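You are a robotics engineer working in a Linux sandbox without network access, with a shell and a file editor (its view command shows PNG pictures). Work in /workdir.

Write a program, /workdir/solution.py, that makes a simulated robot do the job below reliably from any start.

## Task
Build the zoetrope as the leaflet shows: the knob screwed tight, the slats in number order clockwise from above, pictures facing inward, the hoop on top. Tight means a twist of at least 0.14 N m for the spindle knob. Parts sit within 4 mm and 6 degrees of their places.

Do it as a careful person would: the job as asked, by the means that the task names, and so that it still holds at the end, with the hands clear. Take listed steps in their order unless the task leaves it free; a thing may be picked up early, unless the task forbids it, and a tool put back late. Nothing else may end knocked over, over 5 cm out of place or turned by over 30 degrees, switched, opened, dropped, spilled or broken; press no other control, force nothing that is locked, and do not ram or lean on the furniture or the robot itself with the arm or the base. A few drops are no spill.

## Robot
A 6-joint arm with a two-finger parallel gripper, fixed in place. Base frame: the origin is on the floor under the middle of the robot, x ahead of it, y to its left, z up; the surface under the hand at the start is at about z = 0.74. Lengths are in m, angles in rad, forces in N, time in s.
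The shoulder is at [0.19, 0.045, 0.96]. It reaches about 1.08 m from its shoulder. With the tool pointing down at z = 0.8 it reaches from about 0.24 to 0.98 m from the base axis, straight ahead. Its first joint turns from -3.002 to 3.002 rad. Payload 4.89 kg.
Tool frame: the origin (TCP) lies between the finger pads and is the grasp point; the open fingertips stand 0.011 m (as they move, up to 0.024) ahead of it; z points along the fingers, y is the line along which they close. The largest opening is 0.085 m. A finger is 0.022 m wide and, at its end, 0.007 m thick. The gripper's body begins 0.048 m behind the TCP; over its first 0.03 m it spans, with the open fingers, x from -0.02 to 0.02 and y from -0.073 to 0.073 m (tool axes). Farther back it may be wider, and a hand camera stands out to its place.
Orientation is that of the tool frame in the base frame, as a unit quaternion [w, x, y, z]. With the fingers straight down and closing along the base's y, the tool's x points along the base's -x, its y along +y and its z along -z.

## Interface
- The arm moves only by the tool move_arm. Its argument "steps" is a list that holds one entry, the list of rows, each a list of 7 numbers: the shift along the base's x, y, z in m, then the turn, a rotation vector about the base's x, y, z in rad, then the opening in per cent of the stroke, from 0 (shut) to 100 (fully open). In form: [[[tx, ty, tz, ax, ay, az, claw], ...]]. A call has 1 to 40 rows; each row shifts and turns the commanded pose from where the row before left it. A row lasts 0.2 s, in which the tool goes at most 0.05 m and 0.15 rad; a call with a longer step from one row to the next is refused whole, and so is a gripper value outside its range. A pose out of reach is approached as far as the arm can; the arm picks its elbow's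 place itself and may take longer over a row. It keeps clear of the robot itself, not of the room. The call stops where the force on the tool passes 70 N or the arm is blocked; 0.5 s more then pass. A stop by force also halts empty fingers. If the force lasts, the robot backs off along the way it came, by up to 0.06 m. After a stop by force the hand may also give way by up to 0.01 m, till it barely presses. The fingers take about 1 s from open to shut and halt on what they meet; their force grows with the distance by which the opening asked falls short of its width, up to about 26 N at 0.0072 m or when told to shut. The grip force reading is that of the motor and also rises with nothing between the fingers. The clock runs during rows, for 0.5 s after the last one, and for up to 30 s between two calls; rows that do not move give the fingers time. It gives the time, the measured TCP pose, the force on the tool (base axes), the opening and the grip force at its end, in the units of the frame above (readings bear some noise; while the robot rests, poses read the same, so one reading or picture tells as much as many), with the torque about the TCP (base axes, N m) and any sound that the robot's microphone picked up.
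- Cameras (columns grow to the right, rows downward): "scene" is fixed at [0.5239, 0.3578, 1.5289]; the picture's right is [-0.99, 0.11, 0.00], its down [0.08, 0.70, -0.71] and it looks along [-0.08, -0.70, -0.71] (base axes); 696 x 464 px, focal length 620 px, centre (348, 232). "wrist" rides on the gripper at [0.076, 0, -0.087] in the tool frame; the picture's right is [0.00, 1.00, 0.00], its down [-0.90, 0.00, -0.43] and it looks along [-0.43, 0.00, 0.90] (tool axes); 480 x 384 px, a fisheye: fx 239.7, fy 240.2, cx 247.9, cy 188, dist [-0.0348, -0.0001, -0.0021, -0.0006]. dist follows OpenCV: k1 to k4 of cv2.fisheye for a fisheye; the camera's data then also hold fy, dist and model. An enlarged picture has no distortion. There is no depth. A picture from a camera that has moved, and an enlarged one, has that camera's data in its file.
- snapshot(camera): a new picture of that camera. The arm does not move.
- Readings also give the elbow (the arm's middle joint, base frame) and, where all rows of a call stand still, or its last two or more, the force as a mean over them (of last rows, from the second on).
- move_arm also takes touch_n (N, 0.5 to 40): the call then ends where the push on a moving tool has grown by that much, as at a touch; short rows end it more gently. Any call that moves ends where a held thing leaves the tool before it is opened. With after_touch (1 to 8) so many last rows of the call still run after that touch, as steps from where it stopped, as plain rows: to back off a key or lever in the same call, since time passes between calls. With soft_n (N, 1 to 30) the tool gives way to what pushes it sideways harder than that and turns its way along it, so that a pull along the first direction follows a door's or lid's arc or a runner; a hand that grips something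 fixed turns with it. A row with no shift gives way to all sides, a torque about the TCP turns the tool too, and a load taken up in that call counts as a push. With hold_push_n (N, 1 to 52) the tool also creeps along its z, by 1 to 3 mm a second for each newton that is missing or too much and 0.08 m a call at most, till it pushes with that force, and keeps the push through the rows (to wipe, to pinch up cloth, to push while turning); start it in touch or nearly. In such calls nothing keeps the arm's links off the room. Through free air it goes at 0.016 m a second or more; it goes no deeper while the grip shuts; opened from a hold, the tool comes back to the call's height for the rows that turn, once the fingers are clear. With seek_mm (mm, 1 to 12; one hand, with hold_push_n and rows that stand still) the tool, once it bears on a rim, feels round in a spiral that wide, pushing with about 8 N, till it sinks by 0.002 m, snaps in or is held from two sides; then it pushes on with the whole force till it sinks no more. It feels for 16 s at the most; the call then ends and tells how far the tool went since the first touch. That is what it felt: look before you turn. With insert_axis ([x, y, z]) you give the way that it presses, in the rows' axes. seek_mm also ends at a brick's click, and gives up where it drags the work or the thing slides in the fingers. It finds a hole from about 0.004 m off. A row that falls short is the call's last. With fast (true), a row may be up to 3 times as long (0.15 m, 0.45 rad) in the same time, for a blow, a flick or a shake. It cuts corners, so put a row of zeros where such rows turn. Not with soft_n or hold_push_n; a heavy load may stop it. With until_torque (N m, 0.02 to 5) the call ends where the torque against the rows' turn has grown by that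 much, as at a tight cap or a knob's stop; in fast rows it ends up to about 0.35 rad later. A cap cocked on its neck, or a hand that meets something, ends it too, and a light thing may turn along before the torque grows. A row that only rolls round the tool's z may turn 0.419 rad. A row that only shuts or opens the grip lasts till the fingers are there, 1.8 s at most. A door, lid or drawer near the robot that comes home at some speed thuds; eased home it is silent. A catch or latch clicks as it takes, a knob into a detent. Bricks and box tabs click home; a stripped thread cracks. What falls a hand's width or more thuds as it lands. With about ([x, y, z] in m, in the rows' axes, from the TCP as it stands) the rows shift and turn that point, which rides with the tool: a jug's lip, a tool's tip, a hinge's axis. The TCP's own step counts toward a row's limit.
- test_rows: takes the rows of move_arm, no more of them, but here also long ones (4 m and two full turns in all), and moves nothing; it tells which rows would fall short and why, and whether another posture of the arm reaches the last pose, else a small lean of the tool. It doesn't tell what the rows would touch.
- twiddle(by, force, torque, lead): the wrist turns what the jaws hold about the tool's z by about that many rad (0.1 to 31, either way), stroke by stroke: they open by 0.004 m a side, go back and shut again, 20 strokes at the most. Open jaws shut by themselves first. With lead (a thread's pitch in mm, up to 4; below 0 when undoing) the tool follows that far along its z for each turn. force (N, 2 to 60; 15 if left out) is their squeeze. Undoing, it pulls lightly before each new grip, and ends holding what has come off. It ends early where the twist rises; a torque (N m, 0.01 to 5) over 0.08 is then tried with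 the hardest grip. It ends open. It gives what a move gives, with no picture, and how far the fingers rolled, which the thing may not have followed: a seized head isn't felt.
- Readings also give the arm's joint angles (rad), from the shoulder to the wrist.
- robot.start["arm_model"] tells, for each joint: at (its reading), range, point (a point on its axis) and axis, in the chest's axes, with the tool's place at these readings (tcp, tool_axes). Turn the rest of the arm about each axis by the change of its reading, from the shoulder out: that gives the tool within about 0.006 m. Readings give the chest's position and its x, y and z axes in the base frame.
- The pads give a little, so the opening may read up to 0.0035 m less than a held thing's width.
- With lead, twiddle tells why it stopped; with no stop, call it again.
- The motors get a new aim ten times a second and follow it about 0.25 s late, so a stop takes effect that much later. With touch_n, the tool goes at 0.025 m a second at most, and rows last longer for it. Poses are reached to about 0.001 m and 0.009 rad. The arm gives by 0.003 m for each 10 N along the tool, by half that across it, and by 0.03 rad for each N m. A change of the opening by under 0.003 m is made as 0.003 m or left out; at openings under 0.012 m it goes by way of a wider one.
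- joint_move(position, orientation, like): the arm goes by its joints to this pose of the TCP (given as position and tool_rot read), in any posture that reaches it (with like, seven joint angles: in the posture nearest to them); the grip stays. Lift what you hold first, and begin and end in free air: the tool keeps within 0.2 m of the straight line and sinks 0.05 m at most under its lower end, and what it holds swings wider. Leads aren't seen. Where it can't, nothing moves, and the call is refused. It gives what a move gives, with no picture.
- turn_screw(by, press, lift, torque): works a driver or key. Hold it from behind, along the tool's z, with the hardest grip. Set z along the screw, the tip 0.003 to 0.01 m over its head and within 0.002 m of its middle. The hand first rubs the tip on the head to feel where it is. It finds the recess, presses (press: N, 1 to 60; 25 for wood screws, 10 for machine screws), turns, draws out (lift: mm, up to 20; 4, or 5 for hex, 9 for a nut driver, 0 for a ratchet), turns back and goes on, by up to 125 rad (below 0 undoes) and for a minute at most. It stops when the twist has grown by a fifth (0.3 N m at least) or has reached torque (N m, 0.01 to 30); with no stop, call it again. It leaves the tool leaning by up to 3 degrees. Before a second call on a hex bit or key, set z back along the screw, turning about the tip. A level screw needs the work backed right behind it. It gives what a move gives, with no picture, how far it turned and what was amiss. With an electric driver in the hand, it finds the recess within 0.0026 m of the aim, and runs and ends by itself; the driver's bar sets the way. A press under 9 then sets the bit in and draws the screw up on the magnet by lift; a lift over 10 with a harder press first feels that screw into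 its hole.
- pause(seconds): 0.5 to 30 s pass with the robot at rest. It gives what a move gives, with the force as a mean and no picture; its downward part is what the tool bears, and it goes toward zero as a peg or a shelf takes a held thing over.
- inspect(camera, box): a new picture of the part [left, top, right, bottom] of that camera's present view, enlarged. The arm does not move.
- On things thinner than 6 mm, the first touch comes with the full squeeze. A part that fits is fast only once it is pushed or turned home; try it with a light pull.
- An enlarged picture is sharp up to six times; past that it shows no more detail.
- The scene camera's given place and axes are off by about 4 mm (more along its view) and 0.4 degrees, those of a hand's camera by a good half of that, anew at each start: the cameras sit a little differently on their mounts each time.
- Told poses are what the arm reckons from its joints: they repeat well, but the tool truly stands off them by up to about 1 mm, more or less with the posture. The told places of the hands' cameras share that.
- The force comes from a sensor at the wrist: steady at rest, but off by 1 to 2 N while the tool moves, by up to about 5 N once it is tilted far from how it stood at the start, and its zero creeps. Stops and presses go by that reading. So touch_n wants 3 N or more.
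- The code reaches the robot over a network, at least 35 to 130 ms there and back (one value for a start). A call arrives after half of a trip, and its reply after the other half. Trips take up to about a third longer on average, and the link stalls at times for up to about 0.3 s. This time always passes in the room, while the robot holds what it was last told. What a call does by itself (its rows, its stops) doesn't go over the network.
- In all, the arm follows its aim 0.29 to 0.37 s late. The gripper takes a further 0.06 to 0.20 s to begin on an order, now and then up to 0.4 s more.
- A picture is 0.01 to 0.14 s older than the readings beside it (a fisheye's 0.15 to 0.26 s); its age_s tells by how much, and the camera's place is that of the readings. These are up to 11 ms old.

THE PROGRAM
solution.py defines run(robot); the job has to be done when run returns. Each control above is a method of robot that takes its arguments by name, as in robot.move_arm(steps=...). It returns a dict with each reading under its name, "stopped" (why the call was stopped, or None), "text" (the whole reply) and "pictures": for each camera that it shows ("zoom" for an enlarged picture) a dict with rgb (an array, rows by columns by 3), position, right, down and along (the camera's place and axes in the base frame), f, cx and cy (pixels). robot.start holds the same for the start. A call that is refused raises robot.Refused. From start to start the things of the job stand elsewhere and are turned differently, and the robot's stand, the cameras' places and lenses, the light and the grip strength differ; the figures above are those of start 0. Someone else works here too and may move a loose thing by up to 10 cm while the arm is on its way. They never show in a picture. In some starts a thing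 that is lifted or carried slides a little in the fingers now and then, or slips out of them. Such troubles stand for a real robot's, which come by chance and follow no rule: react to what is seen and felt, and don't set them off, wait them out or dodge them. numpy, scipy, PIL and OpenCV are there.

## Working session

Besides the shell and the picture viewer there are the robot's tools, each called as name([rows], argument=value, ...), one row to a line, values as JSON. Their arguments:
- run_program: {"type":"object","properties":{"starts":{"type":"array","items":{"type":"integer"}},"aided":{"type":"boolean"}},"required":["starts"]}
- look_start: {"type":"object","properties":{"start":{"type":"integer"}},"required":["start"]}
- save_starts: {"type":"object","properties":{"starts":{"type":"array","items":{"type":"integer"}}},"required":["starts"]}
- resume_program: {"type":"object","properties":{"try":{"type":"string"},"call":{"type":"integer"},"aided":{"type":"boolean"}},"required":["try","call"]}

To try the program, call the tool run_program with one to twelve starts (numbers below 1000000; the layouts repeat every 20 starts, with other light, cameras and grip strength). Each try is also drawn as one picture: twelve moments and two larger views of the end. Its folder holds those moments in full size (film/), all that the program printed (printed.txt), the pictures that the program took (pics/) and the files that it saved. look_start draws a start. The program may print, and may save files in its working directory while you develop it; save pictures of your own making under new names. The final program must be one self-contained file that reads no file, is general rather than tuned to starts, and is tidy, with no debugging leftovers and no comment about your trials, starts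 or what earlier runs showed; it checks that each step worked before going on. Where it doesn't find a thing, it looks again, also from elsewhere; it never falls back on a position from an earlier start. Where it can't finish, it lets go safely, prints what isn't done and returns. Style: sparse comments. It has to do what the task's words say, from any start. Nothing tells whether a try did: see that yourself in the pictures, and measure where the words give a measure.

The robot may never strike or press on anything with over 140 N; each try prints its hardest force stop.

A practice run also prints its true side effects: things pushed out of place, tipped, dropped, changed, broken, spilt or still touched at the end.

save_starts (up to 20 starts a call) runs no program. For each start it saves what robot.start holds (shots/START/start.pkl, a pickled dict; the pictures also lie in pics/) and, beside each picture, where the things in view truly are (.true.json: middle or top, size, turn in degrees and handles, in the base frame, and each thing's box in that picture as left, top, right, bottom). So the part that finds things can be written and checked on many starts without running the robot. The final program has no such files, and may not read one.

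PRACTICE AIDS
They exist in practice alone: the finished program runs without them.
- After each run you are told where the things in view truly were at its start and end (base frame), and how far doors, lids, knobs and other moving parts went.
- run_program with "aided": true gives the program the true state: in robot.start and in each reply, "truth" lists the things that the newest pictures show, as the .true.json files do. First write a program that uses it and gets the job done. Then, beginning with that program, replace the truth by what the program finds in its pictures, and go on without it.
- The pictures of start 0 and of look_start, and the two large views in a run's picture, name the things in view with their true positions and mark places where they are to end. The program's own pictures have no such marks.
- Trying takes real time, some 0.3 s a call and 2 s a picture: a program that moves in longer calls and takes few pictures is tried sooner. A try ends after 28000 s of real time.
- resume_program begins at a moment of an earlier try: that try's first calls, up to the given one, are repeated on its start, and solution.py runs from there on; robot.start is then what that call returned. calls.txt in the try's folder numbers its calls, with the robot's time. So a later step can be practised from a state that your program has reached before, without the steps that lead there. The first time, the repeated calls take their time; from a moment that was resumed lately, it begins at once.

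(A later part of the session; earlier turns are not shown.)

```bash
cd /workdir; ls; cat build.sh; wc -l src/*.py
```

```text
__pycache__
build.sh
pics
runs
shots
solution.py
src
start0
tmp
#!/bin/bash
# ./build.sh final | ./build.sh [steps-expr [state.pkl]]
cd /workdir
if [ "$1" = final ]; then cat src/core.py src/vision.py src/job.py | grep -v '#DEV' > solution.py
else
 cat src/core.py src/vision.py src/job.py src/dev.py $EXTRA > solution.py
 echo "STEPS=${1:-range(99)}" >> solution.py
 if [ -n "$2" ]; then echo "STATE='$(base64 -w0 $2)'" >> solution.py; else echo "STATE=None" >> solution.py; fi
fi
python3 -m py_compile solution.py && wc -l solution.py
   307 src/core.py
    31 src/dev.py
    24 src/e1.py
    32 src/e2.py
    18 src/e3.py
    38 src/e4.py
    53 src/e5.py
    38 src/e6.py
     7 src/e7.py
    25 src/e8.py
    13 src/e9.py
    46 src/explib.py
  1045 src/job.py
    37 src/vis0.py
   588 src/vision.py
     1 src/x.py
    31 src/x_drop.py
    23 src/x_drop2.py
    18 src/x_drop3.py
    20 src/x_hoop.py
    15 src/x_stand.py
    12 src/x_t.py
  2422 total
```

```bash
cd /workdir; cat src/core.py
```

```text
"""Builds the zoetrope: stacks the spindle, tightens the knob, sets the slats, lays the hoop on."""
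from collections import namedtuple
from contextlib import suppress
from functools import partial
from itertools import product

import cv2
import numpy as np
from scipy.optimize import linear_sum_assignment
from scipy.spatial.transform import Rotation

UP = np.array([0.0, 0.0, 1.0])
TABLE = 0.74
MAT = TABLE + 0.008

# face and hole: the radii of a ring's upper edges; upper and lower: its edges' heights from its middle;
# depth: how far past its middle the fingertips go; enough: the share of its outline that shows it on the spindle.
Kind = namedtuple("Kind", "name radius height face hole upper lower depth enough")
COLUMN = Kind("wooden column", 0.016, 0.030, 0.0160, 0.0055, 0.0144, -0.0131, 0.0, 0.45)
COLLAR = Kind("brass collar", 0.012, 0.008, 0.01143, 0.0061, 0.0040, -0.0036, 0.003, 0.5)
BEARING = Kind("ball bearing", 0.014, 0.009, 0.01344, 0.0061, 0.0045, -0.0024, 0.0035, 0.6)
KNOB = Kind("knob", 0.014, 0.015, 0.0133, 0.0043, 0.0075, -0.0033, 0.002, 0.4)
BASE_RADIUS, BASE_RIM, SHOULDER, SPINDLE_TIP = 0.070, 0.7457, 0.842, 0.8587
DRUM_RADIUS, DRUM_THICK, HUB_RADIUS, DRUM_FACE = 0.087, 0.016, 0.016, 0.8205
SLOT_CIRCLE, SLOT_LONG, SLOT_WIDE, SLOT_DEEP = 0.074, 0.0346, 0.0043, 0.0118
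SLAT = np.array([0.034, 0.004, 0.090])
SLAT_TOP = DRUM_FACE - SLOT_DEEP + SLAT[2]
RACK_TOP, RACK_SLOT = 0.761, (0.0354, 0.005)
RACK_MAT = np.array(list(product(np.linspace(-0.12, 0.12, 7), np.linspace(-0.02, 0.24, 7), [0])))
FLOORS = TABLE, MAT, RACK_TOP, DRUM_FACE
HOOP_OUTER, HOOP_INNER, HOOP_HEIGHT, HOOP_LID = 0.0872, 0.066, 0.014, 0.006

STROKE = 0.085
WRIST_RANGE, SHOULDER_RANGE = 2.98, 1.8
CAMERA_AT = np.array([0.0758, 0.0, -0.0859])
CAMERA_AXES = np.array([[0, 1, 0], [-0.90236, 0, -0.43098], [-0.43098, 0, 0.90236]]).T
CLEAR_OF_FINGERS = 0.08
FISHEYE = dict(f=240.0, cx=247.9, cy=188.0, dist=[-0.0348, -0.0001, -0.0021, -0.0006])


class Trouble(Exception):
    """A step that could not be done."""


class Blocked(Trouble):
    """A slat that has to wait until the others have left the rack."""


def unit(v):
    v = np.asarray(v, float)
    return v / np.maximum(np.linalg.norm(v, axis=-1, keepdims=True), 1e-12)


def wrap(a):
    return (a + np.pi) % (2 * np.pi) - np.pi


def heading(a):
    return np.stack([np.cos(a), np.sin(a), np.zeros_like(a)], -1)


def bearing_of(v):
    return float(np.arctan2(v[1], v[0]))


def at_height(p, z):
    return np.array([p[0], p[1], z])


def apart(p, q):
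    return float(np.hypot(p[0] - q[0], p[1] - q[1]))


def turn(rotvec):
    return Rotation.from_rotvec(rotvec).as_matrix()


def rotvec_of(R):
    return Rotation.from_matrix(R).as_rotvec()


def swing(a, b):
    """The shortest rotation vector that takes the direction a to b."""
    axis = np.cross(a, b)
    return unit(axis) * np.arctan2(np.linalg.norm(axis), np.dot(a, b))


def down(yaw, lean=0.0):
    """Fingers down, the camera looking along yaw; lean raises the camera's side."""
    R = np.column_stack([-heading(yaw), heading(yaw + np.pi / 2), -UP])
    return turn(R[:, 1] * lean) @ R


def yaw_and_tilt(R):
    tilt = swing(-UP, R[:, 2])
    return bearing_of(-(turn(-tilt) @ R)[:, 0]), tilt


def plumb(R):
    return down(yaw_and_tilt(R)[0])


def fingertip(width):
    """How far the fingertips stand ahead of the TCP at this opening."""
    return np.sqrt(0.05715 ** 2 - (width / 2 - 0.0051) ** 2) - 0.0327


class Arm:
    def __init__(self, robot):
        self.robot = robot
        self.read(robot.start)
        self.aim = self.p, self.R
        self.claw = float(np.clip(100 * self.width / STROKE, 0, 100))

    def read(self, reply):
        self.reply = reply
        self.p = np.array(reply["position"], float)
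        self.R = Rotation.from_quat(np.roll(reply["tool_rot"], -1)).as_matrix()
        self.width = reply["gripper_width"]
        self.joints = reply["joint angles"]
        self.force = np.array(reply.get("mean force", reply["contact_force"]), float)

    @staticmethod
    def shoulder(p, R):
        wrist = p - 0.242 * R[:, 2] - [0.06, 0, 0]
        return bearing_of(wrist) - np.arcsin(min(1.0, 0.1326 / np.hypot(wrist[0], wrist[1])))

    def strain(self, p, R):
        """How near the pose brings the wrist to the end of its range and the arm to the robot's body."""
        return 0.1 * abs(self.wrist(p, R)) + 15 * max(0.0, abs(self.shoulder(p, R)) - SHOULDER_RANGE)

    def link(self, p, R):
        """From the middle of the wrist toward the forearm's end."""
        return unit(np.cross(heading(self.shoulder(p, R) + np.pi / 2), R[:, 2]))

    def wrist(self, p, R):
        """The last joint's angle at this pose."""
        link = self.link(p, R)
        return float(np.arctan2(-link @ R[:, 1], link @ R[:, 0]))

    def usual_joints(self, p, R):
        return [self.shoulder(p, R), 0.1, 0.0, 1.7, 1.5, np.pi / 2, self.wrist(p, R)]

    def unfold(self):
        """Brings the arm into its usual posture, by way of a place high over its shoulder."""
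        R = down(0.0)
        for z, y, x in product((1.35, 1.42, 1.28), (0.0, 0.15, -0.15), (0.3, 0.38)):
            if np.abs(np.subtract(self.joints, self.usual_joints(self.p, self.R))).max() < 1.4:
                return
            with suppress(self.robot.Refused):
                self.read(self.robot.joint_move(position=[x, y, z], orientation=[0, 0, 1, 0], like=self.usual_joints(np.array([x, y, z]), R)))
                self.aim = self.p, self.R
                self.go((np.array([0.5, -0.1, 1.15]), R), rest=True)
        raise Trouble("the arm cannot change its posture")

    def rows(self, poses, step, swivel):
        """Rows through the poses, turning the way that the wrist's range allows."""
        (p0, R0), rows = self.aim, []
        roll0 = self.joints[-1] + wrap(self.wrist(p0, R0) - self.joints[-1])
        for p1, R1 in poses:
            (yaw0, tilt0), (yaw1, tilt1) = yaw_and_tilt(R0), yaw_and_tilt(R1)
            roll1 = self.wrist(p1, R1)
            sweep = self.shoulder(p1, R1) - self.shoulder(p0, R0) - (roll1 - roll0)
            sweep += wrap(yaw1 - yaw0 - sweep)
            bend = np.linalg.norm(tilt1 - tilt0)
            n = int(np.ceil(max(1, np.linalg.norm(p1 - p0) / step, (abs(sweep) + bend) / swivel, bend / 0.15)))
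            for s in np.arange(1, n + 1) / n:
                R = turn(tilt0 + s * (tilt1 - tilt0)) @ down(yaw0 + s * sweep)
                rows.append([*((p1 - p0) / n).tolist(), *rotvec_of(R @ R0.T).tolist(), self.claw])
                R0 = R
            p0, roll0 = p1, roll1
            rows += self.still(1) if n > 1 and p1 is not poses[-1][0] else []
        return rows

    def reaches(self, *poses):
        if any(abs(self.wrist(p, R)) > WRIST_RANGE for p, R in poses):
            return False
        rows = self.rows(poses, 0.12, 0.8)
        try:
            return "would fall short" not in self.robot.test_rows(steps=[rows])["text"]
        except self.robot.Refused:
            return False

    def send(self, rows, **options):
        """Runs the rows; False if they were stopped or fell short."""
        for i in range(0, len(rows), 40):
            self.read(self.robot.move_arm(steps=[rows[i:i + 40]], **options))
            p, R = self.aim
            for row in rows[i:i + 40]:
                p, R = p + row[:3], turn(row[3:6]) @ R
            self.aim = p, R
            if self.reply["stopped"] or "out of reach" in self.reply["text"]:
                self.aim = self.p, self.R
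                return False
            if np.linalg.norm(self.p - p) > 0.002 and np.linalg.norm(self.force) < 4:
                note('ASTRAY', np.round((self.p - p) * 1e3, 1), options)  #DEV
                self.aim = self.p, self.R
        return True

    def still(self, n):
        return [[0.0] * 6 + [self.claw]] * n

    def go(self, *poses, step=0.048, rest=False, opening=None):
        """Moves through the poses; with rest, the arm then stands still enough for a picture."""
        if opening is not None:
            self.claw = float(np.clip(100 * opening / STROKE, 0, 100))
        rows = self.rows(poses, step, 0.36)
        fast = any(np.linalg.norm(r[:3]) > 0.0495 or np.linalg.norm(r[3:6]) > 0.148 for r in rows)
        if not self.send(rows + self.still(rest * (4 if fast else 2)), **({"fast": True} if fast else {})):
            return False
        return np.allclose(self.aim[0], poses[-1][0]) or self.send(self.rows(poses[-1:], 0.02, 0.1) + self.still(2 * rest))

    def feel(self, p, R, force, step=0.005):
        """Moves gently toward the pose; False where it meets something on the way."""
        return self.send(self.rows([(p, R)], step, 0.1), touch_n=force)

    def seek(self, force, width):
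        """Presses down and feels round for the way on."""
        self.read(self.robot.move_arm(steps=[self.still(5)], hold_push_n=force, seek_mm=width, insert_axis=[0, 0, -1]))
        self.aim = self.p, self.aim[1]

    def grip(self, opening):
        self.claw = float(np.clip(100 * opening / STROKE, 0, 100))
        self.send(self.still(1))
        return self.width


def camera_axes(picture):
    u, _, vt = np.linalg.svd(np.column_stack([picture[k] for k in ("right", "down", "along")]))
    return u @ vt


class View:
    """An undistorted picture with its camera; fix corrects the camera's place on its mount."""

    def __init__(self, picture, fix=np.zeros(6)):
        self.image = cv2.GaussianBlur(np.asarray(picture["rgb"], np.float32), (0, 0), 0.8)
        self.f = picture["f"]
        self.centre = np.array([picture["cx"], picture["cy"]]) - 0.5
        self.told = np.array(picture["position"], float), camera_axes(picture)
        self.grains = {}
        self.correct(fix)

    def correct(self, fix):
        p, axes = self.told
        self.p, self.axes = p + axes @ fix[:3], axes @ turn(fix[3:])

    def pixel(self, points):
        q = (points - self.p) @ self.axes
        return self.centre + self.f * q[..., :2] / np.maximum(q[..., 2:], 1e-3)

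    def onto(self, point, z):
        """Where the line of sight through the point meets the height z."""
        return self.p + (point - self.p) * (z - self.p[2]) / (point[2] - self.p[2])

    def grain(self, blur):
        """The direction of the edges, as a vector of twice their normal's angle."""
        if blur not in self.grains:
            light = np.log(self.image + 25)
            gx, gy = (cv2.Sobel(light, -1, *d, scale=1 / 8) for d in ((1, 0), (0, 1)))
            xx, yy, xy = (gx * gx).mean(-1), (gy * gy).mean(-1), (gx * gy).mean(-1)
            field = np.dstack([xx - yy, 2 * xy]) / (xx + yy + 0.025 ** 2)[..., None]
            self.grains[blur] = cv2.GaussianBlur(field, (0, 0), blur)
        return self.grains[blur]

    def inside(self, pixels, margin=1):
        size = np.array(self.image.shape[1::-1])
        return np.all((pixels >= margin) & (pixels <= size - 1 - margin), -1)

    def sample(self, pixels, image=None):
        image = self.image if image is None else image
        grid = np.asarray(pixels, np.float32)
        flat = np.clip(grid.reshape(-1, grid.shape[-2], 2), -1e4, 1e4)
        out = cv2.remap(image, flat, None, cv2.INTER_LINEAR, borderMode=cv2.BORDER_REPLICATE)
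        return out.reshape(grid.shape[:-1] + image.shape[2:])

    def plan(self, centre, half, res):
        """The picture laid on a level plane: colours, where they are valid, and the points."""
        g = np.arange(-half, half + res / 2, res)
        points = centre + np.stack([*np.meshgrid(g, g), np.zeros((len(g), len(g)))], -1)
        pixels = self.pixel(points)
        return self.sample(pixels), self.inside(pixels), points


def fisheye_pixels(slopes):
    across = np.maximum(np.linalg.norm(slopes, axis=-1, keepdims=True), 1e-9)
    t = np.arctan(across)
    t = t * (1 + sum(k * t ** (2 * i + 2) for i, k in enumerate(FISHEYE["dist"])))
    return np.array([FISHEYE["cx"], FISHEYE["cy"]]) + FISHEYE["f"] * t * slopes / across


def around(centre, radius):
    return centre + radius * heading(np.arange(8) * np.pi / 4)


def hand_picture(arm, points):
    """An enlarged picture of the hand camera that takes in these points."""
    q = ((points - arm.p) @ arm.R - CAMERA_AT) @ CAMERA_AXES
    slopes = np.clip(q[:, :2] / np.maximum(q[:, 2:], 0.01), [-1.5, -0.95], [1.5, 0.9])
    middle, half = (slopes.max(0) + slopes.min(0)) / 2, max(np.ptp(slopes, axis=0).max() / 2, 0.17)
    grid = np.stack(np.meshgrid(*[np.linspace(-half, half, 5)] * 2), -1)
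    px = fisheye_pixels(middle + grid)
    box = np.clip([px[:, 0, 0].max(), px[0, :, 1].max(), px[:, -1, 0].min(), px[-1, :, 1].min()], 0, [480, 384] * 2)
    picture = arm.robot.inspect(camera="wrist", box=[int(round(b)) for b in box])["pictures"]["zoom"]
    arm.R = camera_axes(picture) @ CAMERA_AXES.T
    note('pic', arm.p.tolist())  #DEV
    return dict(picture, position=arm.p + arm.R @ CAMERA_AT)
```

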